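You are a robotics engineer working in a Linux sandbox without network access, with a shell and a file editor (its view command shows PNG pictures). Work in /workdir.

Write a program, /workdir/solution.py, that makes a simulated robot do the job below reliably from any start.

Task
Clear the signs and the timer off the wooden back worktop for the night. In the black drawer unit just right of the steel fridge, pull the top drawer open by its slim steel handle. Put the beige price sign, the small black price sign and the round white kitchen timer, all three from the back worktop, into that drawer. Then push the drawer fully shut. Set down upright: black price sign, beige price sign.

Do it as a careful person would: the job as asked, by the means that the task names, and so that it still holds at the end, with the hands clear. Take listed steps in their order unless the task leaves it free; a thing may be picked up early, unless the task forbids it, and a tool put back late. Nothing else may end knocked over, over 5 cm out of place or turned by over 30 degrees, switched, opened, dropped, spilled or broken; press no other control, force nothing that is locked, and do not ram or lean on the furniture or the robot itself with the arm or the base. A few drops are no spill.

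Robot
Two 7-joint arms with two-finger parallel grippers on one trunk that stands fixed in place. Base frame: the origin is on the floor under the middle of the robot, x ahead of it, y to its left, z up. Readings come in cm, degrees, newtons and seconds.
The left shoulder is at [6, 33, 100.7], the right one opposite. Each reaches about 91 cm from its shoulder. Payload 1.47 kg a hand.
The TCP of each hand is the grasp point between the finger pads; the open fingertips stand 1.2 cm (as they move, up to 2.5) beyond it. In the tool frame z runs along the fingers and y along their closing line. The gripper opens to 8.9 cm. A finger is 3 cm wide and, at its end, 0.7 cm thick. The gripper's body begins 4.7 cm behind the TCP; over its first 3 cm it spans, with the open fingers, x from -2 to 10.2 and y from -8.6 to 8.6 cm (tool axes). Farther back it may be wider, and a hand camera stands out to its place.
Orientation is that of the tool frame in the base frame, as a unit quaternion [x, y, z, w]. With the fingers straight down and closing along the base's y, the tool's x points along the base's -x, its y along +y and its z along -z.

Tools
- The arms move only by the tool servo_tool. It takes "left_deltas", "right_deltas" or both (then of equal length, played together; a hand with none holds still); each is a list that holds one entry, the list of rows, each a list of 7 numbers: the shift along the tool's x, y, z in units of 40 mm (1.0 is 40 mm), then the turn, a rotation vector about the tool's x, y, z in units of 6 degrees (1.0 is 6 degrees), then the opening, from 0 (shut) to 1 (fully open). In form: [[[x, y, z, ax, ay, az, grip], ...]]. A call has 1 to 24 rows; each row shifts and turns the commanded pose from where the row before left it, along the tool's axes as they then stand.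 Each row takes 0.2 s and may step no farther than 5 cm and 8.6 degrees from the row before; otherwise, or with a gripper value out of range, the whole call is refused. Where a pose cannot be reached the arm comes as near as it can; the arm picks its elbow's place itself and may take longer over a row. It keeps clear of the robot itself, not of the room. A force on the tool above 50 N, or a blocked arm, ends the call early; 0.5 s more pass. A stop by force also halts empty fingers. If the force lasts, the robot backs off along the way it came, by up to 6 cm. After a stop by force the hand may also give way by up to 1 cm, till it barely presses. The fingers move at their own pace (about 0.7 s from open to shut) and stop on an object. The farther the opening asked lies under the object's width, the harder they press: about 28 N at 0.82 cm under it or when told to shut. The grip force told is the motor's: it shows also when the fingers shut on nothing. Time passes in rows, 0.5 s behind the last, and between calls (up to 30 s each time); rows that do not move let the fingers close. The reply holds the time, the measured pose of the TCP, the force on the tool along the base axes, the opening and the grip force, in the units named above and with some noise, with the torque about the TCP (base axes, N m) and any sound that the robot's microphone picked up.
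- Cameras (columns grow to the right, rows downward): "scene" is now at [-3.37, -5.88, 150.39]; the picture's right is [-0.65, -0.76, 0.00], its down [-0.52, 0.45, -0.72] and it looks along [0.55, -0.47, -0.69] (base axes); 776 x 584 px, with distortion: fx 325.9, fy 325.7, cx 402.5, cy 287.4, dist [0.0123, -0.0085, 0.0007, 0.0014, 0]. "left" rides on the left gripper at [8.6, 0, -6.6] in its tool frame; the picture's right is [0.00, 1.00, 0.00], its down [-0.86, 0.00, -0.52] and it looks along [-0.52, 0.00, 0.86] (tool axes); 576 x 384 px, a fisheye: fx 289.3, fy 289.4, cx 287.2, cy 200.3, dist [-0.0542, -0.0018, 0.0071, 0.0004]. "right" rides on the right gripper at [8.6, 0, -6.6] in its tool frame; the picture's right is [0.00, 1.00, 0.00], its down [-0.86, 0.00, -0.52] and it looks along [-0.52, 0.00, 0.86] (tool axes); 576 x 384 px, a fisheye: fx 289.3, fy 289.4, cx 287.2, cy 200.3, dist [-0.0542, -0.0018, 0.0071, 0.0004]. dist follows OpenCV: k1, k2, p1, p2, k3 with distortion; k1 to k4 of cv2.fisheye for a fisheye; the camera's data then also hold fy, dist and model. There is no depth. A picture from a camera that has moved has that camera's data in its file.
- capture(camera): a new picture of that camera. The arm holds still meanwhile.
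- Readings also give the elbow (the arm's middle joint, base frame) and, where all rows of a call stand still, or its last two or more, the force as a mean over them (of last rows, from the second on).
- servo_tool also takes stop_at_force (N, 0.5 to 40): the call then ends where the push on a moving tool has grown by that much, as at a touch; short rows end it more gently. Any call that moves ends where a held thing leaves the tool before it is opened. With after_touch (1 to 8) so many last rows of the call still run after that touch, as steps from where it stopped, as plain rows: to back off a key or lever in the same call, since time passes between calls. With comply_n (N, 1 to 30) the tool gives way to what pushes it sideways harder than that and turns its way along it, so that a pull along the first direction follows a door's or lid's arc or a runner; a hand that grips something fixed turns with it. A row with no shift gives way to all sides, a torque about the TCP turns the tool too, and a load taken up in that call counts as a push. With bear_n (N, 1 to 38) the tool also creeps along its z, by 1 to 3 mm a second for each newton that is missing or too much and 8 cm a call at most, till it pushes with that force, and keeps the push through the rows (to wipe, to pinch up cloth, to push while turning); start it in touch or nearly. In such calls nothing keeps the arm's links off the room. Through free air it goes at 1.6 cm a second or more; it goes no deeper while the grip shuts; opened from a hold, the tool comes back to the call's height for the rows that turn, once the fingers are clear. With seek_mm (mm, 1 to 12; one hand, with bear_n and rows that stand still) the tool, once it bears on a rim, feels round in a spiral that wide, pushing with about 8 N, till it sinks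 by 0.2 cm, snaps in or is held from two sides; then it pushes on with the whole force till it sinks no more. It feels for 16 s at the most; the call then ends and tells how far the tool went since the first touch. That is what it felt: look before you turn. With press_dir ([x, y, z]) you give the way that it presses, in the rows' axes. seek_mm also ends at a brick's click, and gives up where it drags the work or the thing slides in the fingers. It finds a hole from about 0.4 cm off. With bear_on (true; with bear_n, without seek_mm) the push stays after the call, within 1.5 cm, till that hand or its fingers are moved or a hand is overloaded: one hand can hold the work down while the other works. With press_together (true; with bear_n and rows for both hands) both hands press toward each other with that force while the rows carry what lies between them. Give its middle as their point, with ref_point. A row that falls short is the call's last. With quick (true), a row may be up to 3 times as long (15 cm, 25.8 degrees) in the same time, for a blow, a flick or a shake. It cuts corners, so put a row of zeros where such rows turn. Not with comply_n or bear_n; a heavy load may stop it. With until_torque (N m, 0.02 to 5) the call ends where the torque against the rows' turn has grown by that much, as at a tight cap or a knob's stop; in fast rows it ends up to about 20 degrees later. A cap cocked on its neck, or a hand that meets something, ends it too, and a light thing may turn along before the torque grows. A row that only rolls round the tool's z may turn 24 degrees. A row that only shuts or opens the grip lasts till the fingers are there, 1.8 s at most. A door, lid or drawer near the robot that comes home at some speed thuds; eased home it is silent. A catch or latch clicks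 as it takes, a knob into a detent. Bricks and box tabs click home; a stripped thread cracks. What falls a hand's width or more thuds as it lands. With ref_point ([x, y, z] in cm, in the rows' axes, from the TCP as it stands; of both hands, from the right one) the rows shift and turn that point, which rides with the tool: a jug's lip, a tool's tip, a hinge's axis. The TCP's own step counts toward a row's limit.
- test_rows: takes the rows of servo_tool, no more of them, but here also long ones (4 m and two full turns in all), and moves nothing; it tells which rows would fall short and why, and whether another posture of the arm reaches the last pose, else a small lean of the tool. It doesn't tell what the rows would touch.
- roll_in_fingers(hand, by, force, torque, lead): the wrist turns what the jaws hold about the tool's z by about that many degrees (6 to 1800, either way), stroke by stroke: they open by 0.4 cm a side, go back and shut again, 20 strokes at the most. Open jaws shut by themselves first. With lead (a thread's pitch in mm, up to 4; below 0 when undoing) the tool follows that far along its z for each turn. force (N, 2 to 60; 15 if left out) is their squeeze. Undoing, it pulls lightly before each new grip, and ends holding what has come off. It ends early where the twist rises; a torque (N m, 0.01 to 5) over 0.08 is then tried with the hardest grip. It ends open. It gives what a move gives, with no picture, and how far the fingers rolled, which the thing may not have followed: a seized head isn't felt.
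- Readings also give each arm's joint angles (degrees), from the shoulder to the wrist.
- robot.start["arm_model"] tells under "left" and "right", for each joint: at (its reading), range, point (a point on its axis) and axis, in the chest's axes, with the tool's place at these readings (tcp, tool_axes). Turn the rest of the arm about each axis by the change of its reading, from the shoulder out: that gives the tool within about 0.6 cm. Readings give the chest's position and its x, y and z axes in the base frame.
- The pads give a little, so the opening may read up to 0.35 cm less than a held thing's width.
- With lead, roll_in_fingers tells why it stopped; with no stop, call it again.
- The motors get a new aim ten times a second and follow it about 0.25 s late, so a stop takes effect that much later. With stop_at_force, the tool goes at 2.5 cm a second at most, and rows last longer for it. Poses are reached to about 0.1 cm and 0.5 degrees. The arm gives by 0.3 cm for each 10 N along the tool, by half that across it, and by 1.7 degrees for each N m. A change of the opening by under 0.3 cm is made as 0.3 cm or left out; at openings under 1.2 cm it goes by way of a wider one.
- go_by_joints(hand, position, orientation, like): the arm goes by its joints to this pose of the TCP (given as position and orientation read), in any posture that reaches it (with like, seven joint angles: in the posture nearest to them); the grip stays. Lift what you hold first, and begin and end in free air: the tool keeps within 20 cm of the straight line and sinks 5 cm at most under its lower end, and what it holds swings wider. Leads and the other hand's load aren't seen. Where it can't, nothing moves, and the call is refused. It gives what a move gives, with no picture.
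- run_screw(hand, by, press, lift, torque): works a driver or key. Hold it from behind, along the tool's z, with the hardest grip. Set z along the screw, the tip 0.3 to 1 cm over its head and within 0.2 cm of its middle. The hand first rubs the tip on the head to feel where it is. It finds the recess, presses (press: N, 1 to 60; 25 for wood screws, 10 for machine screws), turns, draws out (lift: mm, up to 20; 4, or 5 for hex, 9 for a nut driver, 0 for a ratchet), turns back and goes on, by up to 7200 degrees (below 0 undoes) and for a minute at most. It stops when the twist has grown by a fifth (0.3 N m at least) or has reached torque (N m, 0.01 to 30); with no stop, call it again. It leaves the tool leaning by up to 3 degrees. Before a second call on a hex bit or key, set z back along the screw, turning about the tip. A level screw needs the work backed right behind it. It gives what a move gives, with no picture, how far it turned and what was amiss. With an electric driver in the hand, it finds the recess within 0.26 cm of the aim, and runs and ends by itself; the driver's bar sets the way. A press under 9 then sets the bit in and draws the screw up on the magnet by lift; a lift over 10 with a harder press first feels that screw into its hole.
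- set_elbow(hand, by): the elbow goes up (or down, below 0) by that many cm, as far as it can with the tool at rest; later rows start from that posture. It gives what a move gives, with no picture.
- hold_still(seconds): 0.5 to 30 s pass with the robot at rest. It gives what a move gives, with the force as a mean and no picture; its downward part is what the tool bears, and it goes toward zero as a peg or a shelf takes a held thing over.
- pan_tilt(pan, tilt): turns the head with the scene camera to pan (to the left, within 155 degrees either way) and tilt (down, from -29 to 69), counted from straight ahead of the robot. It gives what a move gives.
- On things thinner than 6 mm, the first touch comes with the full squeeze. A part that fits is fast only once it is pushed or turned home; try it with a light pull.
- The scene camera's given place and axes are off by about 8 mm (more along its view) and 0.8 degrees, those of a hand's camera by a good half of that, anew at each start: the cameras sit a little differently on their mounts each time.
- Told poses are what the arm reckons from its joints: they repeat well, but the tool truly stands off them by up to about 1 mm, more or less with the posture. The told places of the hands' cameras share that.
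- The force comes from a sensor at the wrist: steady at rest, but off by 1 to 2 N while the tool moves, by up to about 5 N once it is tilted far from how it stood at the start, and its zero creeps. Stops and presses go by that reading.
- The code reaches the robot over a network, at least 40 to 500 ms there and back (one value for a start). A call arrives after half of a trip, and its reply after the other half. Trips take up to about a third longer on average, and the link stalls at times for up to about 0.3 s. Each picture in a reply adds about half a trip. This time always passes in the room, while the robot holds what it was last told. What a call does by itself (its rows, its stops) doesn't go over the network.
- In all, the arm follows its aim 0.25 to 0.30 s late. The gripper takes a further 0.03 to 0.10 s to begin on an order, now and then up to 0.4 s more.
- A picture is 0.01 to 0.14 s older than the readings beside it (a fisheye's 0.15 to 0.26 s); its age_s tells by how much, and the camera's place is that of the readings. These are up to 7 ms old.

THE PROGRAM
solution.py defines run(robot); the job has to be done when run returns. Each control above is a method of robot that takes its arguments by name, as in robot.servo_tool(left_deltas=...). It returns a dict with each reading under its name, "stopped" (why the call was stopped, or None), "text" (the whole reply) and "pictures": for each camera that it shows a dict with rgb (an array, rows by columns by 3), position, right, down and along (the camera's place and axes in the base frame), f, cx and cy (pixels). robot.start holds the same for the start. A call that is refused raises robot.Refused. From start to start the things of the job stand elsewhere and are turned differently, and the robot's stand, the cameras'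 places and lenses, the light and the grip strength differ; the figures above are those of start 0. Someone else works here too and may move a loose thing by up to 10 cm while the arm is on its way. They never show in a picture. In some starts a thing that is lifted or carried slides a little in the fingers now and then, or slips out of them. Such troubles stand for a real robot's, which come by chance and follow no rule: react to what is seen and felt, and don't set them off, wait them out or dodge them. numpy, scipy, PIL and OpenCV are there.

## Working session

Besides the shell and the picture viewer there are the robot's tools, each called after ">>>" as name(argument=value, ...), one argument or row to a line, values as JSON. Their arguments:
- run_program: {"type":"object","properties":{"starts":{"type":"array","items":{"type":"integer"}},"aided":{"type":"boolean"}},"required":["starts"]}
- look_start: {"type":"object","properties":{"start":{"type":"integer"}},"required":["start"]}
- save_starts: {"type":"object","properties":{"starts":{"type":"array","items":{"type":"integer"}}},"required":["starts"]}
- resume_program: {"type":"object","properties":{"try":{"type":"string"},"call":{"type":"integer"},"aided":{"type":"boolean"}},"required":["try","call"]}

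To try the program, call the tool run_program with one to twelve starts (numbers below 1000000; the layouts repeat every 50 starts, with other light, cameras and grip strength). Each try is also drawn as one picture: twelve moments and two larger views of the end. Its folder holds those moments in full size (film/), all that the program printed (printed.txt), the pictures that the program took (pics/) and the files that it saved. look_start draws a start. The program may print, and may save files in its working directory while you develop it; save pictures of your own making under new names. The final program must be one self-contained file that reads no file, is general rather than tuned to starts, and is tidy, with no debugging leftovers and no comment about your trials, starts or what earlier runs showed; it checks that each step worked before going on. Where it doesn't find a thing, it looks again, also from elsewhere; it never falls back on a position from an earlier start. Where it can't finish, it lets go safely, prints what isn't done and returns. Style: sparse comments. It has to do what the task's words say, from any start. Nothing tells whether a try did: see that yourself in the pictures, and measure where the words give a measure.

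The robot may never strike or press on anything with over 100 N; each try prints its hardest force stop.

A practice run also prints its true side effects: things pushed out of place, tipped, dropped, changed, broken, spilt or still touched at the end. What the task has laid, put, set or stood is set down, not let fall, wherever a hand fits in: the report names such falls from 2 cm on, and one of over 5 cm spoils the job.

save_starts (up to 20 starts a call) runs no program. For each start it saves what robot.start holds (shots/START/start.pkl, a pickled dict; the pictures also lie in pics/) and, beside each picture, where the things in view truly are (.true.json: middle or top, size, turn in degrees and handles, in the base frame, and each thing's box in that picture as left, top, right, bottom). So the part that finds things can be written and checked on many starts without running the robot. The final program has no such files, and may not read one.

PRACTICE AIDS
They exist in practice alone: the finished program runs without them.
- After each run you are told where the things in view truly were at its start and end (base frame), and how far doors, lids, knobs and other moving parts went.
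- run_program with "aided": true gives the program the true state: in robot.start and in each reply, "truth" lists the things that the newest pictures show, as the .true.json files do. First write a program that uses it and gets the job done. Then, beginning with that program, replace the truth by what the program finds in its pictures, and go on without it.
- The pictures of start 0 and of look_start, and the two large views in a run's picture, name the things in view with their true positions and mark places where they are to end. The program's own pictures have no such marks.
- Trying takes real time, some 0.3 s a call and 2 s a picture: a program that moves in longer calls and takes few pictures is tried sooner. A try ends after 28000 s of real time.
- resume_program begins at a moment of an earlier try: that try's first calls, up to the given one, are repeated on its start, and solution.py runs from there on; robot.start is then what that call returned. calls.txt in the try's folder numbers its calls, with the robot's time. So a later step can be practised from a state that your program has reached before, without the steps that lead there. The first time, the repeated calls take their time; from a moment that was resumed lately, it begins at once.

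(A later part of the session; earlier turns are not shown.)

```bash
cd /workdir; sed -n 340,428p src/a_geom.py; sed -n 1,82p src/b_plan.py
```

```text
    def follow(self, ways, q):
        """Joint paths along rows of poses, starting near q, and whether they hold."""
        q, good = self.solve(ways[:, 0], q, 35)
        path = [q]
        for i in range(1, ways.shape[1]):
            q = q.copy()
            q[good], reached = self.solve(ways[good, i], q[good])
            good[good] = reached
            good &= np.abs(q - path[-1]).max(1) < 35
            path.append(q)
        return np.stack(path, 1), good

    def balls(self, q, width):
        links = self.links(q)
        hand = gripper_balls(width)
        arm = apply(links[:, self.link], self.shape[:, None, :3])[:, :, 0]
        centres = np.concatenate([arm, apply(links[:, 7] @ self.zero, hand[:, :3])], 1)
        return centres, np.concatenate([self.shape[:, 3] + ARM_MARGIN, hand[:, 3]])

    def gaps(self, q, width, solids, hand=True):
        """The distance from each solid and, last, from the arm itself."""
        centres, radii = self.balls(q, width)
        link = np.concatenate([self.link, np.full(len(radii) - len(self.link), 7)])
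        moving = (link > 0) & (hand | (link < 7))
        gap = gaps(centres[:, moving], radii[moving], solids)
        big = (link < 7) | (radii > 2.9)
        i, j = np.nonzero((link[None] - link[:, None] >= 3) & (link > 4) & big & big[:, None])
        own = np.linalg.norm(centres[:, i] - centres[:, j], axis=2) - radii[i] - radii[j] + ARM_MARGIN
        gap[:, -1] = np.minimum(gap[:, -1], 4 * own.min(1))
        return gap

    def clearance(self, q, width, solids, hand=True):
        return self.gaps(q, width, solids, hand).min(1)

    def solids(self, q, width):
        centres, radii = self.balls(q, width)
        return [Solid((0, 0, 0, 0, -r, r), pose(c), r) for c, r in zip(centres[0], radii) if r > 0.9]


def joint_distance(a, b):
    return np.linalg.norm((a - b) * JOINT_LEVER, axis=-1)


def awkwardness(q):
    near_limit = np.maximum(12 - np.minimum(q - JOINT_LOW, JOINT_HIGH - q), 0)
    return (np.abs(q[..., 2]) + np.abs(q[..., 4])) / 90 + near_limit.sum(-1) / 8


def tightness(gap):
    return np.where(gap < 0, np.inf, 1.5 * np.maximum(1.6 - gap, 0) ** 2)


def route(start, goal, free, rng, rounds=16):
    """A short chain of straight joint moves on which free(q) holds, or None."""
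    def open_between(a, b):
        passable = np.ones(len(a), bool)
        for spacing in (25.0, 7.0, 1.8):
            edges = np.nonzero(passable)[0]
            if len(edges):
                counts = np.ceil(joint_distance(a[edges], b[edges]) / spacing).astype(int) + 1
                edge = np.repeat(edges, counts)
                part = np.concatenate([np.arange(1, n + 1) / n for n in counts])[:, None]
                passable[edge[~free(a[edge] + part * (b[edge] - a[edge]))]] = False
        return passable

    def length(chain):
        return joint_distance(np.array(chain[1:]), np.array(chain[:-1])).sum()

    if open_between(start[None], goal[None])[0]:
        return [start, goal]
    trees = [[start]], [[goal]]
    for attempt in range(rounds):
        side = attempt % 2
        own, other = (np.array([chain[-1] for chain in trees[k]]) for k in (side, 1 - side))
        parent = rng.integers(len(own), size=150) * (rng.random(150) < 0.6)
        noise = rng.normal(size=(150, 7)) * 18 * rng.uniform(0.2, 1.2 + 0.15 * attempt, (150, 1))
        new = own[parent] + rng.uniform(0, 0.6, (150, 7)) * (other[0] - own[parent]) + noise
        new = np.clip(new, JOINT_LOW, JOINT_HIGH)
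        keep = np.nonzero(free(new))[0][:50]
        keep = keep[open_between(own[parent[keep]], new[keep])]
        grown = [trees[side][parent[k]] + [new[k]] for k in keep]
        trees[side].extend(grown)
        nearest = joint_distance(new[keep, None], other).argmin(1)
        i, j = np.unique([np.tile(np.arange(len(keep)), 2), np.append(nearest, 0 * nearest)], axis=1)
        chains = [grown[i[k]] + trees[1 - side][j[k]][::-1] for k in np.nonzero(open_between(new[keep[i]], other[j]))[0]]
        if chains:
            return min(chains, key=length)[::1 - 2 * side]
    return None


Grasp = namedtuple('Grasp', 'hand way path opening closing spans seat hold cost')
Carry = namedtuple('Carry', 'way end cost')
Touch = namedtuple('Touch', 'hand way path cost')
# How far its crest has sunk, in foot depths, when a fallen sign tips onto its foot.
SINK = {ON_BACK: 0.3, ON_FACE: 0.72}
RIGHTING_FORCE = {ON_BACK: 9, ON_FACE: 4}


def placed(p):
    """Poses from rows of x, y, z, yaw, rock and roll."""
    p = np.asarray(p, float)
    return pose(p[..., :3]) @ turn('z', p[..., 3]) @ turn('x', p[..., 4]) @ turn('y', p[..., 5])


def placement(T):
    return np.concatenate([T[:3, 3], Rotation.from_matrix(T[:3, :3]).as_euler('ZXY', degrees=True)])


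def sweep(keys, counts):
    legs = [np.linspace(a, b, n + 1, axis=1)[:, 1:] for a, b, n in zip(keys, keys[1:], counts)]
    return np.concatenate([keys[0][:, None]] + legs, 1)


def cheapest(cost, count):
    order = np.argsort(cost, kind='stable')[:count]
    return order[np.isfinite(cost[order])]


def postures(arm, ways, opening, solids, seeds=5):
    """Joint paths along the ways: the way that each follows, the paths, their costs."""
    index = np.nonzero(arm.within_reach(ways).all(1))[0]
    if not len(index):
        return index, np.zeros((0, ways.shape[1], 7)), np.zeros(0)
    q = arm.seeds(ways[index, 0], 3 * seeds)[:, ::3].reshape(-1, 7)
    index = np.repeat(index, seeds)
    path, good = arm.follow(ways[index], q)
    return index[good], path[good], path_cost(arm, path[good], opening, solids)


def path_cost(arm, path, opening, solids):
    gap = arm.clearance(path.reshape(-1, 7), opening, solids, hand=False)
    return tightness(gap.reshape(path.shape[:2]).min(1)) + awkwardness(path).max(1)


def sign_pinches(name, T, twists, rocks, arm):
    """Pinches on the plate's faces: the sign's and the tool's poses and the opening, stage by stage.

    Where the arm cannot line up with the plate, the closing fingers twist the sign
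    on the worktop or rock it over the edge of its foot, and the hand goes with it.
    """
    width, length, depth, lean = STANDS[name]
    along, down, slant, flip, twist, rock = grid(
        np.linspace(-1, 1, 5) * (width / 2 - 1), np.linspace(0.3, 0.38 * length, 4), np.arange(-75, 76, 12.5), (0, 180), twists, rocks)
    on_plate = shift(along, 0, length - down) @ turn('y', 180 + slant) @ turn('z', flip)
    x, z = grid(np.linspace(-1.2, 1.2, 5), np.linspace(-1.0, 2.2, 5))
    pad = apply(on_plate, stack(x, 0, z))
    cover = ((np.abs(pad[..., 0]) < width / 2) & (pad[..., 2] < length)).mean(1)
    hold = turn('x', -lean) @ on_plate
    part, heel = np.linspace(0, 1, 7)[:, None], depth * (rock < 0)
    stages = T @ shift(along, 1) @ turn('z', part * twist) @ shift(-along, heel - 1)
    stages = np.swapaxes(stages @ turn('x', part * rock) @ shift(y=-heel), 0, 1)
    off_middle = np.abs(along) / width * 2
    cost = (slant / 55) ** 2 + 0.6 * off_middle ** 2 + 2 * np.maximum(0.75 - cover, 0) + 0.8 * (down.max() - down)
    cost += np.hypot(twist, rock) / 7 + (twist / 22) ** 2 * off_middle
    keep = (cover > 0.55) & arm.within_reach(stages[:, -1] @ hold)
    stages, hold, cost, along = stages[keep], hold[keep], cost[keep], along[keep]

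    plates = stages @ turn('x', -lean)
    edge = (plates @ shift(along, 0, length)[:, None])[..., :3, 3]
    tools = pose(edge - edge[:, -1:]) @ (stages[:, -1] @ hold)[:, None]
    plates = inverse(tools) @ plates
    x, z = grid((-1.9, 0, 1.9), np.arange(-3.0, 2.6, 0.5))
    normal, origin = plates[..., None, :3, 1], plates[..., None, :3, 3]
    y = ((normal * (origin - stack(x, 0, z))).sum(-1)) / normal[..., 1]
    hit = (stack(x, y, z) - origin) @ plates[..., :3, :3]
    between = (np.abs(hit[..., 0]) < width / 2 + 0.3) & (hit[..., 2] < length + 0.3)
    low, high = np.where(between, y, 9).min(-1), np.where(between, y, -9).max(-1)
    cost[(high < low).any(1)] = np.inf
    return stages, tools @ shift(y=(low + high) / 2), high - low + 0.6, cost
```

```bash
cd /workdir; cat src/c_vision.py src/d_body.py
```

```text
DIRECTIONS = 16
CELL = 4
SPACING = 1.2
# Views of the counter: target, heading, pitch, distance.
SURVEY = [((0, 0, 78), 0, 35, 36), ((14, 18, 93), -20, 45, 38), ((26, 12, 93), 10, 65, 36), ((18, 8, 93), 40, 35, 40),
          ((18, -8, 93), -35, 35, 40), ((18, -22, 93), 15, 40, 38), ((20, -26, 93), -55, 42, 36)]
# A sign's card: half its width, the heights of its lower edge, its upper edge and its headline.
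CARDS = {BEIGE: (6.0, 0.1, 8.3, 6.7), BLACK: (3.7, 0.3, 5.7, 3.3)}
# The evidence that a thing needs to count as found.
CONVINCING = {BEIGE: 170, BLACK: 115, TIMER: 130, MUG: 200, JUG: 170}
# Radius and height along the side; arcs, counted from the viewer; radius and height along the handle.
ROUND_THINGS = {
    TIMER: ([(3.0, 0.2), (3.2, 3.5), (3.1, 5.2)], [(3.0, 0.1, -80, 80), (3.1, 3.5, -70, 70), (2.8, 5.8, 100, 260)], []),
    MUG: ([(3.7, 0.5), (3.9, 9.2)], [(3.7, 0.3, -80, 80), (3.8, 9.5, 0, 360)], [(4.2, 8.5), (6.3, 8.3), (7.5, 6.5), (7.2, 4), (4.2, 1.7)]),
    JUG: ([(3.1, 0.3), (3.7, 3.5), (3.3, 7), (2.8, 8.3), (2.9, 10)], [(3.0, 0.4, -70, 70), (2.9, 10.1, 0, 360)], [(3.2, 9), (5.5, 9), (6.8, 7), (6.3, 4.5), (4, 2.8)]),
}


def find_edges(rgb):
    """For each direction, the thin, sharp edges that run that way; soft shadows and highlights are left out."""
    logs = np.log(rgb.astype(np.float32) + 24)
    grey = logs.mean(2, keepdims=True)
    channels = np.concatenate([grey, cv2.GaussianBlur(logs - grey, (0, 0), 0.7)], 2)
    y, x = np.mgrid[-6:7, -6:7]
    strengths, edges = [], []
    for angle in np.arange(DIRECTIONS) * np.pi / DIRECTIONS:
        c, s = np.cos(angle), np.sin(angle)
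        along, across = x * c + y * s, y * c - x * s
        kernel = across * np.exp(-across ** 2 / 1.8 - along ** 2 / 16)
        strength = np.sqrt(cv2.transform(cv2.filter2D(channels, -1, 2 * kernel / np.abs(kernel).sum()) ** 2, np.ones((1, 4))))
        far, near, other_near, other_far = (
            cv2.warpAffine(strength, np.array([(1, 0, -s * d), (0, 1, c * d)]), grey.shape[1::-1]) for d in (-3, -1, 1, 3))
        grain = cv2.medianBlur(np.minimum(strength * 2000, 255).astype(np.uint8), 29) / 2000
        ridge = strength - 1.1 * np.minimum(far, other_far)
        edges.append((strength >= np.maximum(near, other_near)) & (ridge > 0.004 + 2.2 * np.minimum(grain, 0.04)))
        strengths.append(strength)
    return np.array(edges) & (np.array(strengths) > 0.75 * np.max(strengths, 0))


class Picture:
    """The edges that a camera sees, and how far it sees before the robot or the furniture is in the way."""

    def __init__(self, data, mount):
        axes = np.transpose([data['right'], data['down'], data['along']])
        self.camera = pose(data['position'], Rotation.from_matrix(axes).as_matrix())
        self.mount = mount
        self.rgb, self.f, self.middle = data['rgb'], data['f'], np.array([data['cx'], data['cy']])
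        self.size = np.array(self.rgb.shape[1::-1])
        self.misses = np.array([cv2.distanceTransform((~edges).astype(np.uint8), cv2.DIST_L2, 3) * 4
                                for edges in find_edges(self.rgb)]).clip(0, 255).astype(np.uint8)
        angle, k = np.arccos(np.linspace(0, 1 - 1e-9, 4097)), data['dist']
        if data['model'] == 'fisheye':
            radius = angle * np.polyval([k[3], k[2], k[1], k[0], 1], angle ** 2)
        else:
            tangent = np.tan(np.minimum(angle, 1.1))
            radius = tangent * np.polyval([k[4], k[1], k[0], 1], tangent ** 2)
        self.scale = (self.f * np.where(angle < 1.1, radius / np.sin(angle), 9)).astype(np.float32)
        cells = np.stack(np.meshgrid(*(np.arange(0, n, CELL) + CELL / 2 for n in self.size)), -1) - self.middle
        lean = np.interp(np.linalg.norm(cells, axis=2) / self.f, radius[angle < 1.1][::-1], angle[angle < 1.1][::-1])
        self.rays = np.dstack([unit(cells) * np.sin(lean)[..., None], np.cos(lean)]) @ self.camera[:3, :3].T
        self.depth = np.where(lean < 1.06, np.inf, 0)
        self.depth[[0, -1]] = self.depth[:, [0, -1]] = 0

    def hide_behind_balls(self, centres, radii):
        for centre, r in zip(apply(inverse(self.mount), centres) - self.camera[:3, 3], radii):
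            if centre @ centre > (r + 1) ** 2:
                along = self.rays @ centre
                self.depth = np.minimum(self.depth, np.where(along > np.sqrt(centre @ centre - r * r), along - r, np.inf))

    def without(self, solids, grown=0.0, behind=2.5):
        """The same picture, blind to what lies this far behind the solids."""
        picture = copy.copy(self)
        for solid in solids:
            view = inverse(solid.frame) @ self.mount
            faces = np.multiply.outer((-1, 1), solid.half + (solid.rim, solid.rim, 0) + grown) - (view @ self.camera)[:3, 3]
            ends = faces[:, None, None] / (self.rays @ view[:3, :3].T + 1e-9)
            near, far = ends.min(0).max(-1), ends.max(0).min(-1)
            picture.depth = np.minimum(picture.depth, np.where((0 < near) & (near < far), near + behind, np.inf))
        return picture

    def seen_from(self, poses):
        """The camera's place in each of these frames."""
        return apply(inverse(poses), (self.mount @ self.camera)[None, :3, 3])[:, 0]

    def project(self, poses, points):
        """Columns, rows and distances of the points of things at these poses."""
        view = (inverse(self.mount @ self.camera) @ poses).astype(np.float32)
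        x, y, z = (view[:, i, :3] @ points.T.astype(np.float32) + view[:, i, 3:] for i in range(3))
        distance = np.sqrt(x * x + y * y + z * z)
        scale = self.scale[(np.maximum(z, 0) / distance * 4096).astype(np.int32)] / distance
        return x * scale + np.float32(self.middle[0]), y * scale + np.float32(self.middle[1]), distance

    def support(self, poses, outline, tolerance):
        """How much of the outline is in view, and how much of that lies on edges, within the tolerance."""
        (u, u2), (v, v2), (distance, _) = (np.split(a, 2, 1) for a in self.project(poses, np.concatenate(outline.swapaxes(0, 1))))
        du, dv = u2 - u, v2 - v
        u, v = (np.clip((a + b + 1) / 2, 0, n - 1).astype(np.int32) for a, b, n in zip((u, v), (u2, v2), self.size))
        direction = np.rint(np.arctan2(dv, du) * (DIRECTIONS / np.pi)).astype(np.int32) % DIRECTIONS
        seen = np.sqrt(du * du + dv * dv) * (distance < self.depth[v // CELL, u // CELL])
        spread = (4 * tolerance * self.f / distance) ** 2 + 16
        match = np.exp(-0.5 * self.misses[direction, v, u].astype(np.float32) ** 2 / spread)
        return seen, match


def dashes(points, length):
    """The line through the points, cut into short pieces."""
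    pieces = []
        cuts = np.linspace(a, b, 1 + max(1, round(np.linalg.norm(np.subtract(a, b)) / length)))
        pieces.append(np.stack([cuts[:-1], cuts[1:]], 1))
    return np.concatenate(pieces)


def arc(radius, z, start=0, end=360, length=1.0):
    angle = np.radians(np.linspace(start, end, 1 + round(np.radians(end - start) * radius / length)))
    return dashes(stack(radius * np.cos(angle), radius * np.sin(angle), z), 2 * length)


class Outline:
    """Edges to look for, and the share of them that a wrong place matches by chance."""

    def __init__(self, pieces, chance=0.32):
        self.edges, self.chance = np.concatenate(pieces), chance

    def fit(self, picture, poses, tolerance):
        """Pixels of the outline in view, and how many of them lie on edges."""
        seen, match = picture.support(poses, self.edges, tolerance)
        return seen.sum(1), (seen * match).sum(1)

    def evidence(self, pictures, poses, tolerance):
        total = np.zeros(len(poses))
        for part in np.array_split(np.arange(len(poses)), 1 + len(poses) * len(self.edges) // 50000):
            for picture in pictures:
                seen, matched = self.fit(picture, poses[part], tolerance)
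                total[part] += matched ** 2 / (seen + 1) - self.chance ** 2 * seen
        return total

    def share(self, pictures, T, tolerance):
        seen, matched = np.sum([self.fit(picture, T[None], tolerance) for picture in pictures], 0)[:, 0]
        return matched / (seen + 1)

    def lacking(self, picture, T, pixels, share):
        """Whether so many pixels should be in view at this pose, but less than this share is there."""
        seen, matched = self.fit(picture, shift(*grid(*[np.linspace(-0.5, 0.5, 5)] * 2)) @ T, 0.12)
        return seen.min() > pixels and (matched / seen).max() < share


class RoundOutline(Outline):
    """A round body, which looks alike from all sides, perhaps with a handle."""

    def __init__(self, side, arcs, handle):
        super().__init__([dashes([(0, sign * r, z) for r, z in side], 1.0) for sign in (-1, 1)] + [arc(*a) for a in arcs])
        self.handle = handle and Outline([dashes([(r, 0, z) for r, z in handle], 1.0)])

    def fit(self, picture, poses, tolerance):
        x, y, _ = picture.seen_from(poses).T
        body = super().fit(picture, poses @ turn('z', np.degrees(np.arctan2(y, x))), tolerance)
        return np.add(body, self.handle.fit(picture, poses, tolerance)) if self.handle else body


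class CardOutline(Outline):
    """A sign's card, with a headline on its front; an edge that runs on past the corners belongs to something else."""

    def __init__(self, name):
        half, low, high, headline = CARDS[name]
        self.plate = turn('x', -STANDS[name][3])
        corners = stack((-half, half, half, -half), 0, (low, low, high, high))
        lines = list(zip(corners, np.roll(corners, -1, 0))) + [stack((-0.75 * half, 0.75 * half), 0, headline)]
        cuts = (np.append(np.arange(8), (-2.7, -1.7, 8.7, 9.7))[:, None] + (0, 1)) / 8
        super().__init__([apply(self.plate, a + cuts[..., None] * (b - a)) for a, b in lines])
        self.top = Outline([dashes(apply(self.plate, corners[2:]), 0.7)])

    def fit(self, picture, poses, tolerance):
        seen, match = (a.reshape(len(poses), 5, -1) for a in picture.support(poses, self.edges, tolerance))
        matched = seen * match
        runs_on = matched[..., 8:].sum(2) / (seen[..., 8:].sum(2) + 3)
        facing = -unit(picture.seen_from(poses @ self.plate))[:, 1]
        weight = np.column_stack([np.ones((len(poses), 4)), facing > 0.1]) * np.minimum(0.4 + 2 * np.abs(facing), 1)[:, None]
        return (seen[..., :8].sum(2) * weight).sum(1), (matched[..., :8].sum(2) * (1 - runs_on) * weight).sum(1)


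def handle_edges(out, height):
    bar = [[(-out + 0.4 * side, y, height + 0.4 * side) for y in (-10, 10)] for side in (-1, 1)]
    posts = [[(x - out, y, height) for x in (1, 4)] for y in (-8.5, -7.5, 7.5, 8.5)]
    return [dashes(line, 2) for line in bar + posts]


def counter_edges():
    lines = [[(0, -76.5, z), (0, 90, z)] for z in (88, WORKTOP)]
    lines += [[(4, y, 16), (4, y, 85)] for y in (-75.8, -24.2, 24.4)]
    lines += [[(2, 84, 5), (2, 84, 84), (2, 27, 84), (2, 27, 4), (2, 84, 4)], [(4, -75, 15), (4, 24, 15)],
              [(4.7, -37.9, 135), (4.7, -37.9, 93), (58, -37.9, 93), (58, -37.6, 135)], [(1.3, -37.8, 103), (1.3, -37.8, 135)],
              [(7, 90, 98.2), (7, 43.8, 98.2), (30, 43.8, 98.2)], [(61, -37, WORKTOP), (61, 22, WORKTOP)]]
    return [dashes(line, 4) for line in lines] + [e for k in (1, 2, 3) for e in handle_edges(0, HANDLE_HEIGHT - 14.6 * k)]


def finger_edges():
    pad = OPEN / 2
    edge = dashes([(-1.42, pad, -1.9), (-1.42, pad, 1.2), (1.46, pad, 1.2), (1.5, 5.16, 1.2), (1.5, 5.3, -1.7)], 0.4)
    screw = apply(shift(1.5, 5.47, -3.3) @ turn('y', 90), arc(0.48, 0, length=0.35))
    return [part * (1, side, 1) for part in (edge, screw) for side in (-1, 1)]


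OUTLINES = {**{name: CardOutline(name) for name in CARDS}, **{name: RoundOutline(*ROUND_THINGS[name]) for name in ROUND_THINGS}}
COUNTER, FINGERS = Outline(counter_edges(), 0.5), Outline(finger_edges())
HANDLE = Outline(handle_edges(0, HANDLE_HEIGHT))


def search(score, rows, step, tolerance, finest, count=160):
    """The best of the rows after climbing from the good ones in ever finer steps, and its score."""
    step = np.array(step, float)
    moves = stack(*grid(*[(0, -1, 1) if s else (0,) for s in step]))
    values = score(rows, tolerance)
    for _ in range(8):
        order = np.argsort(-values)
        unlike = np.unique(np.round(rows[order] / np.where(step, 1.5 * step, 1)), axis=0, return_index=True)[1]
        rows = rows[order[np.sort(unlike)[:count]]]
        step, tolerance, count = 0.6 * step, max(0.7 * tolerance, finest), max(count // 2, 3)
        trials = rows[:, None] + moves * step
        values = score(trials.reshape(-1, len(step)), tolerance).reshape(len(rows), -1)
        rows, values = trials[np.arange(len(rows)), values.argmax(1)], values.max(1)
    return rows[values.argmax()], values.max()


def camera_offset(picture, tool):
    """How far a hand camera sits off its told place, judged by where it sees the open fingers."""
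    def score(rows, tolerance):
        poses = pose(-rows @ (picture.mount @ picture.camera)[:3, :3].T) @ tool
        return FINGERS.evidence([picture], poses, tolerance) - 12 * (rows ** 2).sum(1)

    return search(score, stack(*grid(*[np.linspace(-1.5, 1.5, 11)] * 3)), (0.3, 0.3, 0.3), 0.15, 0.02, 60)[0]


def fit_counter(pictures, rows, step, tolerance, finest):
    """The pose of the pictures' frame in the counter's, and the share of the counter's edges that this explains."""
    row, _ = search(lambda r, t: COUNTER.evidence(pictures, inverse(level(r)), t), rows, step, tolerance, finest)
    return level(row), COUNTER.share(pictures, inverse(level(row)), 1.0)


def locate(name, pictures, places, attitude):
    """The evidence for the pose near one of the places, rows of x, y and z, that fits the pictures best, and that pose."""
    lying = resting(name, attitude)
    lying = shift(y=-middle(name, lying)[1]) @ lying
    turns = {BEIGE: 40, BLACK: 30, TIMER: 1 if attitude == UPRIGHT else 16}.get(name, 8)
    index, yaw = grid(np.arange(len(places)), np.arange(turns) * 360 / turns)
    rows, allowed = stack(places[index, 0], places[index, 1], yaw, places[index, 2]), cKDTree(places)

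    def score(rows, tolerance):
        evidence = OUTLINES[name].evidence(pictures, level(rows, rows[:, 3]) @ lying, tolerance)
        return np.where(allowed.query(rows[:, [0, 1, 3]])[0] < 0.8 * SPACING, evidence, -np.inf)

    row, value = search(score, rows, (SPACING, SPACING, 360 / turns % 360, 0), 0.5, 0.15, 200)
    return value, level(row, row[3]) @ lying


class Body:
    """The robot, seen from the counter's frame."""

    def __init__(self, robot):
        self.robot, self.reading = robot, robot.start
        self.arms = {hand: Arm(robot.start, hand) for hand in HANDS}
        self.opening = dict.fromkeys(HANDS, OPEN)
        self.rng = np.random.default_rng(1)
        self.set_mount(np.eye(4))

    def set_mount(self, mount):
        self.mount = mount
        for arm in self.arms.values():
            arm.mount = mount

    def tool(self, hand):
        R = Rotation.from_quat(self.reading[hand + '_orientation']).as_matrix()
        return self.mount @ pose(self.reading[hand + '_position'], R)

    def joints(self, hand):
        return np.array(self.reading[hand + '_joint angles'], float)

    def width(self, hand):
        return self.reading[hand + '_grip_width']

    def force(self, hand):
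        return self.mount[:3, :3] @ self.reading[hand + '_wrist_force']

    def servo(self, hand, rows, **options):
        """Rows of shift, turn and opening; False if something stopped the arm."""
        self.opening[hand] = rows[-1][6]
        rows = np.array(rows) / (4, 4, 4, 6, 6, 6, OPEN)
        self.reading = self.robot.servo_tool(**{hand + '_deltas': [rows.tolist()]}, **options)
        return not self.reading['stopped']

    def move(self, hand, way, step=2.5, openings=None, **options):
        """Along straight lines through the poses; False if something stopped the arm."""
        rows, now, opening = [], self.tool(hand), self.opening[hand]
        way = np.reshape(way, (-1, 4, 4))
        for target, wanted in zip(way, [opening] * len(way) if openings is None else openings):
            distance, angle = apart(now, target)
            count = max(1, int(np.ceil(max(distance / step, angle / 6.5) - 0.01)))
            spin = rotation_vector(inverse(now) @ target) / count
            R, each = now[:3, :3], (target - now)[:3, 3] / count
            for between in np.linspace(opening, wanted, count + 1)[1:]:
                rows.append([*(each @ R), *spin, between])
                R = R @ Rotation.from_rotvec(spin, degrees=True).as_matrix()
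            now, opening = target, wanted
        parts = np.array_split(np.array(rows), int(np.ceil(len(rows) / 24)))
        return all(self.servo(hand, part, **options) for part in parts)

    def arrived(self, hand, T):
        distance, angle = apart(self.tool(hand), T)
        return distance < 1.0 and angle < 5

    def grip(self, hand, opening):
        self.servo(hand, [[0] * 6 + [opening]])
        return self.width(hand)

    def bearing(self, hand, direction, force, zero):
        """Options that keep the tool pushing that way with this force over the sensor's zero."""
        return {'bear_n': force + max(-float(zero @ direction), 0),
                'press_dir': (np.array(direction) @ self.tool(hand)[:3, :3]).tolist()}

    def press(self, hand, direction, force, seconds, zero=np.zeros(3)):
        """Creep that way till the tool bears with this force; gives the push."""
        rows = [[0] * 6 + [self.opening[hand]]] * round(seconds * 5)
        self.servo(hand, rows, **self.bearing(hand, direction, force, zero))
        return (zero - self.force(hand)) @ direction

    def travel(self, hand, goal, solids):
        """By the joints through free air; False if no way is found."""
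        for _ in range(3):
            chain = self.joint_route(hand, goal, solids)
            if not chain:
                return False
            if all(self.swing(hand, a, b) for a, b in zip(chain, chain[1:])):
                return True
        return False

    def joint_route(self, hand, goal, solids):
        arm, opening = self.arms[hand], self.opening[hand]
        ends = np.array([self.joints(hand), goal])
        at_ends = arm.gaps(ends, opening, solids)

        def free(q):
            needed = (at_ends - 0.3 + 0.05 * margin * joint_distance(q[:, None], ends)[..., None]).min(1)
            return np.all(arm.gaps(q, opening, solids) > np.minimum(needed, margin), 1)

        for margin in (2.4, 1.0, 0.2):
            chain = at_ends[1].min() > -0.3 and route(*ends, free, self.rng)
            if chain:
                return chain
        return None

    def swing(self, hand, a, b):
        """One straight move of the joints; False if the arm stops or ends in another posture."""
        arm = self.arms[hand]
        tools = inverse(self.mount) @ arm.tool(np.linspace(a, b, 15))
        places = tools[:, :3, 3]
        bulge = np.linalg.norm(places - np.linspace(places[0], places[-1], 15), axis=1).max()
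        if bulge < 13 and places[:, 2].min() > places[[0, -1], 2].min() - 3 and np.abs(a - b).max() < 150:
            try:
                self.reading = self.robot.go_by_joints(
                    hand=hand, position=places[-1].tolist(), like=b.tolist(),
                    orientation=Rotation.from_matrix(tools[-1, :3, :3]).as_quat().tolist())
                wanted, got = arm.balls(np.array([b, self.joints(hand)]), 0)[0]
                return not self.reading['stopped'] and np.abs(wanted - got).max() < 4
            except self.robot.Refused:
                if joint_distance(a, b) < 25:
                    return self.move(hand, self.mount @ tools[2::3])
        return self.swing(hand, a, (a + b) / 2) and self.swing(hand, (a + b) / 2, b)
```

```bash
cd /workdir; cat src/e_watch.py src/y_debug.py
```

```text
class Room:
    """What stands where, and the arms' ways through it."""

    def __init__(self, robot):
        self.body = Body(robot)
        self.arms = self.body.arms
        self.things = {}
        self.unsure = True
        self.out = self.wide = 0.0
        self.rests = {}
        self.parked = set()

    def fixtures(self):
        return [Solid(r) for r in FURNITURE] + [Solid(r, self.body.mount) for r in [PLATE] + MAST]

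    def room(self, hand):
        other = OTHER[hand]
        q = self.body.joints(other) if other in self.parked else self.rests[other]
        return self.fixtures() + self.arms[other].solids(q, OPEN)

    def others(self, name=None):
        return [s for key, T in self.things.items() if key != name for s in thing_solids(key, T)]

    def counter(self):
        """While a thing is not accounted for, the whole worktop counts as taken."""
        return supports(self.out) + drawer_solids(self.out) + self.others() + [Solid(CLUTTER)] * self.unsure

    def set_out(self, out):
        for name, T in self.things.items():
            if in_drawer(T):
                self.things[name] = shift(self.out - out) @ T
        self.out = out

    def plan_rests(self):
        x, y = grid(np.linspace(PLATE[0], PLATE[1], 16), np.linspace(PLATE[2], PLATE[3], 47))
        plate = apply(self.body.mount, stack(x, y, 0))
        self.wide = min(29.0, 2.0 - plate[np.abs(plate[:, 1]) < 26, 0].max(initial=-99))
        solids = self.fixtures() + supports(self.wide) + drawer_solids(self.wide) + [Solid(CLUTTER)]
        self.rests = {hand: rest_posture(self.arms[hand], self.arms[OTHER[hand]], solids) for hand in HANDS}

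    def travel(self, hand, q):
        other = OTHER[hand]
        arm = self.arms[other].solids(self.body.joints(other), self.body.opening[other])
        return self.body.travel(hand, q, self.fixtures() + arm + self.counter())

    def park(self, hand):
        if hand not in self.parked and self.travel(hand, self.rests[hand]):
            self.parked.add(hand)
        return hand in self.parked

    def go(self, hand, q, opening):
        """Put the other arm to rest and this one into the posture; False if no way leads there."""
        if not (self.park(OTHER[hand]) or self.park(hand) and self.park(OTHER[hand])):
            raise Failure('the idle arm finds no way to its rest')
        self.parked.discard(hand)
        if opening < self.body.opening[hand] - 0.1:
            self.body.grip(hand, opening)
        if not self.travel(hand, q):
            return False
        if opening > self.body.opening[hand] + 0.1:
            self.body.grip(hand, opening)
        return True


class Watcher(Room):
    """Keeps the room up to date from the cameras."""

    def __init__(self, robot):
        super().__init__(robot)
        self.offsets = {hand: [] for hand in HANDS}

    def picture(self, camera, data=None):
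        body = self.body
        picture = Picture(data or body.robot.capture(camera=camera)['pictures'][camera], body.mount)
        if camera in HANDS:
            offsets = self.offsets[camera]
            if len(offsets) < 5 and body.width(camera) > OPEN - 0.15:
                offsets.append(camera_offset(picture, body.tool(camera)))
            picture.camera = picture.camera @ pose(np.median(offsets or [np.zeros(3)], 0))
        for hand, arm in self.arms.items():
            centres, radii = arm.balls(body.joints(hand), OPEN)
            gripper, count = gripper_balls(body.width(hand)), len(arm.link)
            centres = np.vstack([centres[0, :count], apply(body.tool(hand), gripper[:, :3])])
            picture.hide_behind_balls(centres, np.append(radii[:count] - 1, gripper[:, 3] - 0.2))
        return picture

    def look(self, target, distance, wish):
        """A list of one picture of the target, or of none if no camera gets there."""
        rooms = {hand: self.room(hand) + self.counter() for hand in HANDS}
        now = {hand: self.body.joints(hand) for hand in HANDS}
        for hand, q in plan_views(self.arms, target, distance, wish, rooms, now):
            if self.go(hand, q, OPEN):
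                return [self.picture(hand)]
        return []

    def look_along(self, target, heading, pitch, distance):
        wanted = (turn('z', heading) @ turn('y', pitch))[:3, 0]
        return self.look(target, distance, lambda directions: (angle_between(directions, wanted) / 15) ** 2)

    def look_round(self, swing):
        views = SURVEY + [((-self.out / 3, y, 80), -4 * y, 65, 34) for y in (-10, 10) if self.out > 15]
        return [picture for target, heading, pitch, distance in views
                for picture in self.look_along(target, heading + swing, pitch, distance)]

    def look_closely(self, name, former):
        """From where the thing is in plain view, and from another side than before."""
        T, solids = self.things[name], self.fixtures() + [Solid(WORKTOP_SLAB)] + drawer_solids(self.out) + self.others(name)
        target, points = middle(name, T), apply(T, thing_balls(name)[::3, :3])

        def wish(directions):
            sight = points - np.arange(2, 22, 1.2)[:, None, None, None] * directions[:, None]
            hidden = gaps(sight.reshape(-1, 1, 3), np.array([0.3]), solids).min(1).reshape(sight.shape[:3]).min(0) < 0
            cost = 12 * hidden.mean(1) + (angle_between(directions, BELOW) / 25 - 1.6) ** 2
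            for picture in former:
                cost += np.maximum(45 - angle_between(directions, -unit(picture.seen_from(pose(target)[None])[0])), 0) / 4
            if name in STANDS:
                cost += 12 * np.maximum(0.55 - np.abs(directions @ (T @ OUTLINES[name].plate)[:3, 1]), 0)
            return cost

        return self.look(target, 24, wish)

    def masked(self, picture, name):
        """The picture without what the furniture and the other things hide."""
        solids = [Solid(r) for r in FURNITURE[5:12] + [WORKTOP_SLAB]] + drawer_solids(self.out)[:4]
        return picture.without(solids).without(self.others(name), 0.3, -99)

    def sight(self, name, pictures, attitudes, centre=np.zeros(3), radius=np.inf):
        """For each attitude the evidence and the pose that fit best, the best of them first."""
        places = np.vstack([stack(*grid(np.arange(2.4, 50, SPACING), np.arange(-37, 41, SPACING)), WORKTOP),
                            stack(*grid(np.arange(7.5 - self.out, 3, SPACING), np.arange(-19, 20, SPACING)), DRAWER_FLOOR)])
        room = gaps(places[:, None] + (0, 0, 3), np.zeros(1), self.fixtures() + self.others(name)).min(1)
        places = places[(room > 1.5) & (np.linalg.norm((places - centre)[:, :2], axis=1) < radius)]
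        if not len(places):
            return [(0, self.things[name])]
        pictures = [self.masked(picture, name) for picture in pictures]
        return sorted((locate(name, pictures, places, attitude) for attitude in attitudes), key=lambda s: -s[0])

    def find_counter(self):
        pictures = [self.picture(camera, data) for camera, data in self.body.robot.start['pictures'].items()]
        rows = stack(*grid(np.arange(-85, -25, 5), np.arange(-60, 71, 5), np.arange(-90, 91, 3)))
        for pan, needed in ((None, 0.69), (0, 0.69), (-50, 0.69), (50, 0.6)):
            if pan is not None:
                self.body.robot.pan_tilt(pan=pan, tilt=35)
                pictures.append(self.picture('scene'))
            mount, share = fit_counter(pictures, rows, (5, 5, 3), 3.0, 1.0)
            if share > needed:
                return self.body.set_mount(mount)
        raise Failure('the counter is not in sight')

    def survey(self):
        """Find the counter, then settle its place and find what stands on it from closer by."""
        self.find_counter()
        self.plan_rests()
        pictures = self.look_round(0)
        rows = stack(*grid(*[np.linspace(-3, 3, 5)] * 2, np.linspace(-2, 2, 5)))
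        correction, share = fit_counter([p.without([Solid(WORKTOP_SLAB)]) for p in pictures], rows, (1.5, 1.5, 1), 1.5, 0.25)
        if share < 0.55:
            raise Failure('the counter is not where it seemed to be')
        self.body.set_mount(correction @ self.body.mount)
        self.plan_rests()
        for picture in pictures:
            picture.mount = self.body.mount
        self.measure_drawer(pictures)
        evidence = {}
        for name in (MUG, JUG, TIMER, BEIGE, BLACK):
            evidence[name], self.things[name] = self.sight(name, pictures, [UPRIGHT])[0]
        for name in evidence:
            if evidence[name] < 1.2 * CONVINCING[name]:
                self.find(name)
        self.unsure = False

    def measure_drawer(self, pictures=()):
        outs = np.arange(-1, 36, 0.1)
        for heading, pitch in ((0, 55), (-35, 45), (35, 45)):
            pictures = list(pictures) or self.look_along((-self.out, 0, HANDLE_HEIGHT), heading, pitch, 30)
            evidence = HANDLE.evidence([p.without([Solid(WORKTOP_SLAB)]) for p in pictures], shift(-outs), 0.15)
            if evidence.max() > 120:
                return self.set_out(max(outs[evidence.argmax()], 0))
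            pictures = ()
        raise Failure("the drawer's handle is not in sight")

    def confirm(self, name):
        """Look at the thing's place till pictures from several sides agree on it; gives them, or none."""
        guess, pictures = self.things[name], []
        for count in range(1, 5):
            pictures += self.look_closely(name, pictures)
            (evidence, T), *rivals = self.sight(name, pictures, ATTITUDES[name], middle(name, guess), 15)
            if attitude_of(name, T)[0] == ON_FACE and T[:3, 0] @ guess[:3, 0] < 0:
                T = turned_round(name, T)
            if evidence > 0.3 * CONVINCING[name] * count:
                self.things[name] = T
            clear = count == 4 or all(evidence > 1.4 * rival for rival, _ in rivals)
            if count > 1 and clear and evidence > CONVINCING[name] * (0.6 + 0.2 * count):
                return pictures
        return []

    def find(self, name):
        """Confirm the thing's place; failing that, look all over for it."""
        unsure, pictures = self.unsure, self.confirm(name)
        for swing in (-25, 25):
            if not pictures:
                self.unsure = True
                _, self.things[name] = self.sight(name, self.look_round(swing), ATTITUDES[name])[0]
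                pictures = self.confirm(name)
        self.unsure = unsure
        return pictures

    def strays(self, picture, name):
        """The other things that the picture does not show where they were."""
        return {other for other, T in self.things.items()
                if other != name and OUTLINES[other].lacking(self.masked(picture, other), T, 170, 0.25)}

    def look_at(self, name):
        pictures = self.find(name)
        if not pictures:
            raise Failure(f'the {name} is not to be found')
        for other in sorted(set.union(*(self.strays(picture, name) for picture in pictures))):
            self.find(other)

    def undisturbed(self, name, hand):
        """Whether the hand that is about to take the thing sees everything still in its place."""
        picture = self.picture(hand)
        outline, pixels, share = (OUTLINES[name].top, 25, 0.78) if name in STANDS else (OUTLINES[name], 100, 0.33)
        return not (outline.lacking(self.masked(picture, name), self.things[name], pixels, share) or self.strays(picture, name))


import pickle, time, traceback
np.set_printoptions(precision=1, suppress=True, linewidth=220)
LOG, TEXT, LOUD, KEEP = [], [], False, True
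def log(*a):
    TEXT.append(' '.join('%.2f' % x if isinstance(x, (float, np.floating)) else str(x) for x in a) + '\n')
    if LOUD: print(TEXT[-1], end='')
def after(cls, name):
    def deco(f):
        old = getattr(cls, name)
        def new(self, *a, **k):
            t = time.process_time()
            try: r = old(self, *a, **k)
            except Exception as e:
                if not getattr(e, 'told', 0): log('RAISED', name, repr(e), '' if isinstance(e, Failure) else traceback.format_exc()); e.told = 1
                raise
            self.cpu = time.process_time() - t
            f(self, r, *a, **k); return r
        setattr(cls, name, new)
    return deco
def where(name, T):
    att, F = attitude_of(name, T); return '%s %s' % (placement(F)[:4], '' if att == UPRIGHT else att)
@after(Body, 'servo')
def _(s, r, hand, rows, **o):
    if not r: log('STOP', hand, s.reading['time_s'], s.tool(hand)[:3, 3], list(o), s.reading['stopped'][:110])
@after(Body, 'swing')
def _(s, r, hand, a, b):
    if not r: log('SWING', hand, s.reading['time_s'], a.round(), b.round(), s.joints(hand).round(), s.reading['stopped'])
@after(Body, 'travel')
def _(s, r, hand, goal, solids):
    if not r: log('NO WAY', hand, s.joints(hand).round(), goal.round())
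@after(Body, 'arrived')
def _(s, r, hand, T):
    if not r: log('SHORT', hand, *apart(s.tool(hand), T))
@after(Body, 'set_mount')
def _(s, r, mount): log('mount', placement(mount)[[0, 1, 3]])
@after(Body, 'press')
def _(s, r, hand, d, force, *a): log('  press', float(r), s.tool(hand)[:3, 3], s.width(hand))
_init = Picture.__init__
def init(self, data, mount): _init(self, data, mount); self.data = data
Picture.__init__ = init
@after(Watcher, 'picture')
def _(s, r, camera, data=None):
    if KEEP:
        d = dict(r.data); d['png'] = cv2.imencode('.jpg', d.pop('rgb'), [cv2.IMWRITE_JPEG_QUALITY, 97])[1]; r.number = len(LOG)
        LOG.append(dict(cam=camera, pic=d, camera=r.camera, mount=s.body.mount, things=dict(s.things), out=s.out, depth=r.depth.astype(np.float16), t=s.body.reading['time_s']))
@after(Watcher, 'look')
def _(s, r, target, distance, wish):
    if not r: log('NO VIEW', np.array(target))
@after(Watcher, 'sight')
def _(s, r, name, pictures, *a):
    log(' sight', name, [getattr(p, 'number', 0) for p in pictures], where(name, r[0][1]), [round(v) for v, _ in r])
@after(Watcher, 'confirm')
def _(s, r, name):
    if not r: log('UNCONFIRMED', name)
@after(Watcher, 'measure_drawer')
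def _(s, r, *a): log('drawer', float(s.out), 'pic', len(LOG) - 1, 't', s.body.reading['time_s'])
@after(Job, 'stroke')
def _(s, r, hand, *a): log('stroke', hand, float(s.out), s.body.width(hand))
@after(Watcher, 'strays')
def _(s, r, p, name):
    if r: log('STRAYS', r, getattr(p, 'number', 0))
@after(Watcher, 'undisturbed')
def _(s, r, name, hand):
    if not r: log('ALARM', name, len(LOG) - 1)
@after(Job, 'plan')
def _(s, r, name, detour):
    if r is None: return log('NO PLAN', name, detour)
    g, c = r
    log('plan', name, g.hand, g.cost, g.opening, 'pitch', np.degrees(np.arcsin(-g.way[-1][2, 2])).round(), (placement(g.seat) - placement(s.things[name]) + 180)[3:5] % 360 - 180, c.cost, placement(c.end)[:4], 'cpu %.0f' % s.cpu)
@after(Job, 'pick')
def _(s, r, name, g): log('picked' if r else 'NOT PICKED', name, s.body.width(g.hand), 't', s.body.reading['time_s'])
@after(Job, 'carry')
def _(s, r, name, g, way): log('carried' if s.body.opening[g.hand] else 'LOST', name, where(name, s.things[name]))
@after(Job, 'tip')
def _(s, r, name, t): log('TIP', name, r, t.hand, t.cost, where(name, s.things[name]))
@after(Job, 'drag')
def _(s, r, name, t): log('DRAG', name, t.hand, t.cost, where(name, s.things[name]))
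_run = run
def run(robot):
    try: _run(robot)
    finally:
        log('cpu', time.process_time())
        if KEEP: open('notes.txt', 'w').write(''.join(TEXT)); pickle.dump(LOG, open('log.pkl', 'wb'))
```

```bash
cd /workdir; cat src/f_job.py; dev/build.sh a_geom.py b_plan.py c_vision.py d_body.py e_watch.py f_job.py y_debug.py
```

```text
class Job(Watcher):
    def __init__(self, robot):
        super().__init__(robot)
        self.reserved = []
        self.staged = {name: [] for name in GRIP_WIDTHS}
        self.alarms = dict.fromkeys(GRIP_WIDTHS, 0)
        self.stowed = set()

    def slide(self, goal):
        """Take the drawer by its handle to `goal`, in as many strokes as the arms need."""
        body = self.body
        for _ in range(6):
            if abs(self.out - goal) < (2.5 if goal else 0.8):
                return
            rooms = {hand: self.room(hand) + self.others() for hand in HANDS}
            for hand, way, path, end in plan_stroke(self.arms, self.out, goal, rooms):
                if self.go(hand, path[0], HANDLE_OPENING):
                    break
            else:
                raise Failure('no arm reaches the handle')
            if body.move(hand, way[0]) and body.move(hand, way[2], stop_at_force=10) and 0.7 < body.grip(hand, 0) < 1.5:
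                self.stroke(hand, way[2], end)
            body.grip(hand, HANDLE_OPENING)
            body.move(hand, body.tool(hand) @ shift(z=-7))
            self.measure_drawer()
        raise Failure('the drawer does not go where it should')

    def stroke(self, hand, start, end):
        """Gently, so that what stands in the drawer stays standing; the last of the way home goes by force."""
        body, travel = self.body, self.out - (end or 1.0)
        ease = (1 - np.cos(np.linspace(0, np.pi, 24)[1:])) / 2
        if body.move(hand, shift(ease * travel) @ start) and not end:
            body.press(hand, (1, 0, 0), 14, 3.0)
        self.set_out(self.out - (body.tool(hand) - start)[0, 3])

    def plan(self, name, detour):
        """The best grasp and carry: straight into the drawer, or first to a handier place."""
        T, others, bases = self.things[name], self.others(name), supports(self.out)
        rooms = {hand: self.room(hand) + drawer_solids(self.out) for hand in HANDS}
        targets = ((drawer_spots(name, self.out, self.reserved * (name != TIMER)), 0),
                   (worktop_spots(name, self.arms, self.staged[name]), detour))
        best, least = None, np.inf
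        for twists, rocks, floor in PINCH_KINDS[:1 if name == TIMER else None]:
            if least < floor:
                break
            found = []
            for hand, arm in self.arms.items():
                pinches = timer_pinches(T) if name == TIMER else sign_pinches(name, T, twists, rocks, arm)
                found += grasps(arm, hand, name, pinches, rooms[hand], bases, others)
            for grasp in distinct(name, found, 8):
                for spots, extra in targets:
                    if grasp.cost + extra + 1.2 < least:
                        carry = plan_carry(self.arms[grasp.hand], grasp.path[-1], name, grasp.seat, grasp.hold,
                                           spots, rooms[grasp.hand], bases, others)
                        if carry and grasp.cost + 0.6 * carry.cost + extra < least:
                            best, least = (grasp, carry), grasp.cost + 0.6 * carry.cost + extra
        return best

    def reserve(self):
        """Keep the signs away from where the wide open hand is to leave the timer."""
        plan = self.plan(TIMER, np.inf)
        if plan:
            balls = gripper_balls(RELEASES[TIMER])
            self.reserved = thing_solids(TIMER, plan[1].end) + [
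                Solid((0, 0, 0, 0, -r, 15), pose(c), r) for c, r in zip(apply(plan[1].way[-1], balls[:, :3]), balls[:, 3])]

    def holds(self, hand, name):
        return abs(self.body.width(hand) - GRIP_WIDTHS[name]) < (0.5 if name == TIMER else 0.2)

    def pick(self, name, grasp):
        body, hand = self.body, grasp.hand
        if not self.go(hand, grasp.path[0], grasp.opening):
            return False
        ready = body.move(hand, grasp.way[:3], step=1.5) and body.arrived(hand, grasp.way[2])
        if not ready or self.alarms[name] < 3 and not self.undisturbed(name, hand):
            self.alarms[name] += ready
            body.move(hand, grasp.way[1::-1], step=1.5)
            return False
        if body.move(hand, grasp.way[-1], stop_at_force=8):
            if grasp.spans[0] > 1 and name != TIMER:
                spans = np.maximum(np.minimum(grasp.spans, grasp.opening), 1.3)
                body.move(hand, grasp.closing[[0, 0, 0, 1, 2, 3, 4, 5, 6]], step=0.3,
                          openings=np.concatenate([np.linspace(grasp.opening, spans[0], 4)[1:], spans[1:]]))
            body.grip(hand, 0)
            if self.holds(hand, name):
                return True
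            body.grip(hand, grasp.opening)
        body.move(hand, grasp.way[-2::-1], step=1.5)
        return False

    def carry(self, name, grasp, way):
        """Bring the held thing to the end of the way, or back if that is barred, and set it down."""
        body, hand, end = self.body, grasp.hand, way[-1]
        if not (body.move(hand, way[1:5], step=1.5) and self.holds(hand, name)
                and body.move(hand, way[5:-4], step=1.8) and body.arrived(hand, way[-5])):
            body.grip(hand, 0)
            here, end = np.linalg.norm((way - body.tool(hand))[1:, :3, 3], axis=1).argmin(), way[0]
            if self.holds(hand, name):
                body.move(hand, way[1:][here::-1], step=1.5)
        zero = body.force(hand)
        if self.holds(hand, name) and (body.tool(hand) - end)[2, 3] > 3.5:
            body.move(hand, shift(z=3) @ end, stop_at_force=5)
        self.set_down(hand, RELEASES[name], zero)
        x, y, _, yaw = placement(body.tool(hand) @ inverse(grasp.hold))[:4]
        self.things[name] = level((x, y, yaw), WORKTOP if x > 0 else DRAWER_FLOOR)
        if x > 0:
            self.staged[name].append(self.things[name])
        body.move(hand, shift(z=np.clip(WORKTOP + 3 - body.tool(hand)[2, 3], 7.5, 13)) @ body.tool(hand), step=1.5)

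    def set_down(self, hand, opening, zero):
        """Lower what the hand holds till it rests, and let go."""
        for _ in range(3):
            if self.body.width(hand) < 0.1:
                return
            if self.body.press(hand, BELOW, 4, 3.0, zero) > 2:
                break
        self.body.grip(hand, opening)

    def bear_on(self, touch, force):
        """Set the shut fingertips on the thing; gives the force sensor's zero, or None if they miss it."""
        body, hand = self.body, touch.hand
        if not self.go(hand, touch.path[0], 0):
            return None
        if body.move(hand, touch.way[0]) and body.move(hand, touch.way[1], stop_at_force=6):
            zero = body.force(hand)
            if body.press(hand, BELOW, force, 3.0, zero) > force / 2 and (touch.way[2] - body.tool(hand))[2, 3] < 1.6:
                return zero
        body.move(hand, touch.way[0])
        return None

    def stand_up(self, name):
        """One step toward getting a fallen sign back onto its foot."""
        attitude, frame = attitude_of(name, self.things[name])
        inside = in_drawer(frame)
        near = drawer_solids(self.out) + self.others(name) + [Solid(WORKTOP_SLAB)] * inside
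        rooms = {hand: self.room(hand) + near for hand in HANDS}
        righting, shove = plan_righting(self.arms, name, attitude, frame, rooms), None
        if not righting or righting.cost > 7:
            x, y = grid(np.arange(11 - self.out, -3, 2.0) if inside else np.arange(7, 24, 3.0), np.arange(-14, 15, 3.5))
            shove = plan_shove(self.arms, name, attitude, frame, rooms, stack(x, y, frame[2, 3]))
        if shove:
            self.drag(name, shove)
        elif not (righting and self.tip(name, righting)):
            if attitude == ON_FACE:
                self.things[name] = turned_round(name, self.things[name])
            elif not righting:
                raise Failure(f'there is no way to stand the {name} up')

    def drag(self, name, touch):
        body, hand, zero = self.body, touch.hand, self.bear_on(touch, 6)
        if zero is not None:
            move = pose((touch.way[3] - touch.way[2])[:3, 3])
            body.move(hand, move @ body.tool(hand), step=0.5, **body.bearing(hand, BELOW, 6, zero))
            body.move(hand, shift(z=11) @ body.tool(hand))
            self.things[name] = move @ self.things[name]

    def tip(self, name, touch):
        """Draw the sign's crest along till it sinks; False if the fingers find no crest."""
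        attitude, frame = attitude_of(name, self.things[name])
        body, hand, depth, force = self.body, touch.hand, STANDS[name][2], RIGHTING_FORCE[attitude]
        zero = self.bear_on(touch, force)
        if zero is None:
            return False
        top = body.tool(hand)[2, 3]
        for _ in range(round(3 * depth) + 3):
            ahead = pose(-0.5 * frame[:3, 1]) @ body.tool(hand)
            if not body.move(hand, ahead, step=0.1, **body.bearing(hand, BELOW, force, zero)):
                break
            if top - body.tool(hand)[2, 3] > SINK[attitude] * depth:
                self.things[name] = standing(name, attitude, frame)
                break
        body.move(hand, pose((0, 0, 10) - frame[:3, 1]) @ body.tool(hand), step=0.5)
        return True

    def put_away(self, name):
        """Look, and do the next thing that it needs, till it is seen to be in the drawer as it should be."""
        for attempt in range(12):
            self.look_at(name)
            if name in STANDS and attitude_of(name, self.things[name])[0] != UPRIGHT:
                self.stand_up(name)
            elif in_drawer(self.things[name]):
                return
            else:
                plan = self.plan(name, 5 + 10 * attempt)
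                if plan is None:
                    raise Failure(f'there is no way to take the {name}')
                if self.pick(name, plan[0]):
                    self.carry(name, plan[0], plan[1].way)
        raise Failure(f'the {name} does not get into the drawer')

    def work(self):
        self.survey()
        self.slide(self.wide)
        self.reserve()
        # The signs come up twice: later work in the drawer may upset them.
        for name in (BEIGE, BLACK, TIMER, BEIGE, BLACK):
            try:
                self.put_away(name)
                self.stowed.add(name)
            except Failure as failure:
                self.stowed.discard(name)
                print(f'Left for now: {failure}.')
        self.slide(0)
        for hand in HANDS:
            self.park(hand)

    def let_go(self):
        for hand in HANDS:
            if self.body.opening[hand] == 0:
                self.set_down(hand, min(self.body.width(hand) + 2.5, OPEN), self.body.force(hand))
                self.body.move(hand, self.body.tool(hand) @ shift(z=-7))


def run(robot):
    job, undone = Job(robot), []
    try:
        job.work()
    except Exception as error:
        print(f'Stopped: {error}.')
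        undone.append('shutting the drawer')
        job.let_go()
    undone[:0] = [f'putting away the {name}' for name in GRIP_WIDTHS if name not in job.stowed]
    print('Not done: ' + ', '.join(undone) + '.' if undone else 'Done.')
1669 /workdir/solution.py
```

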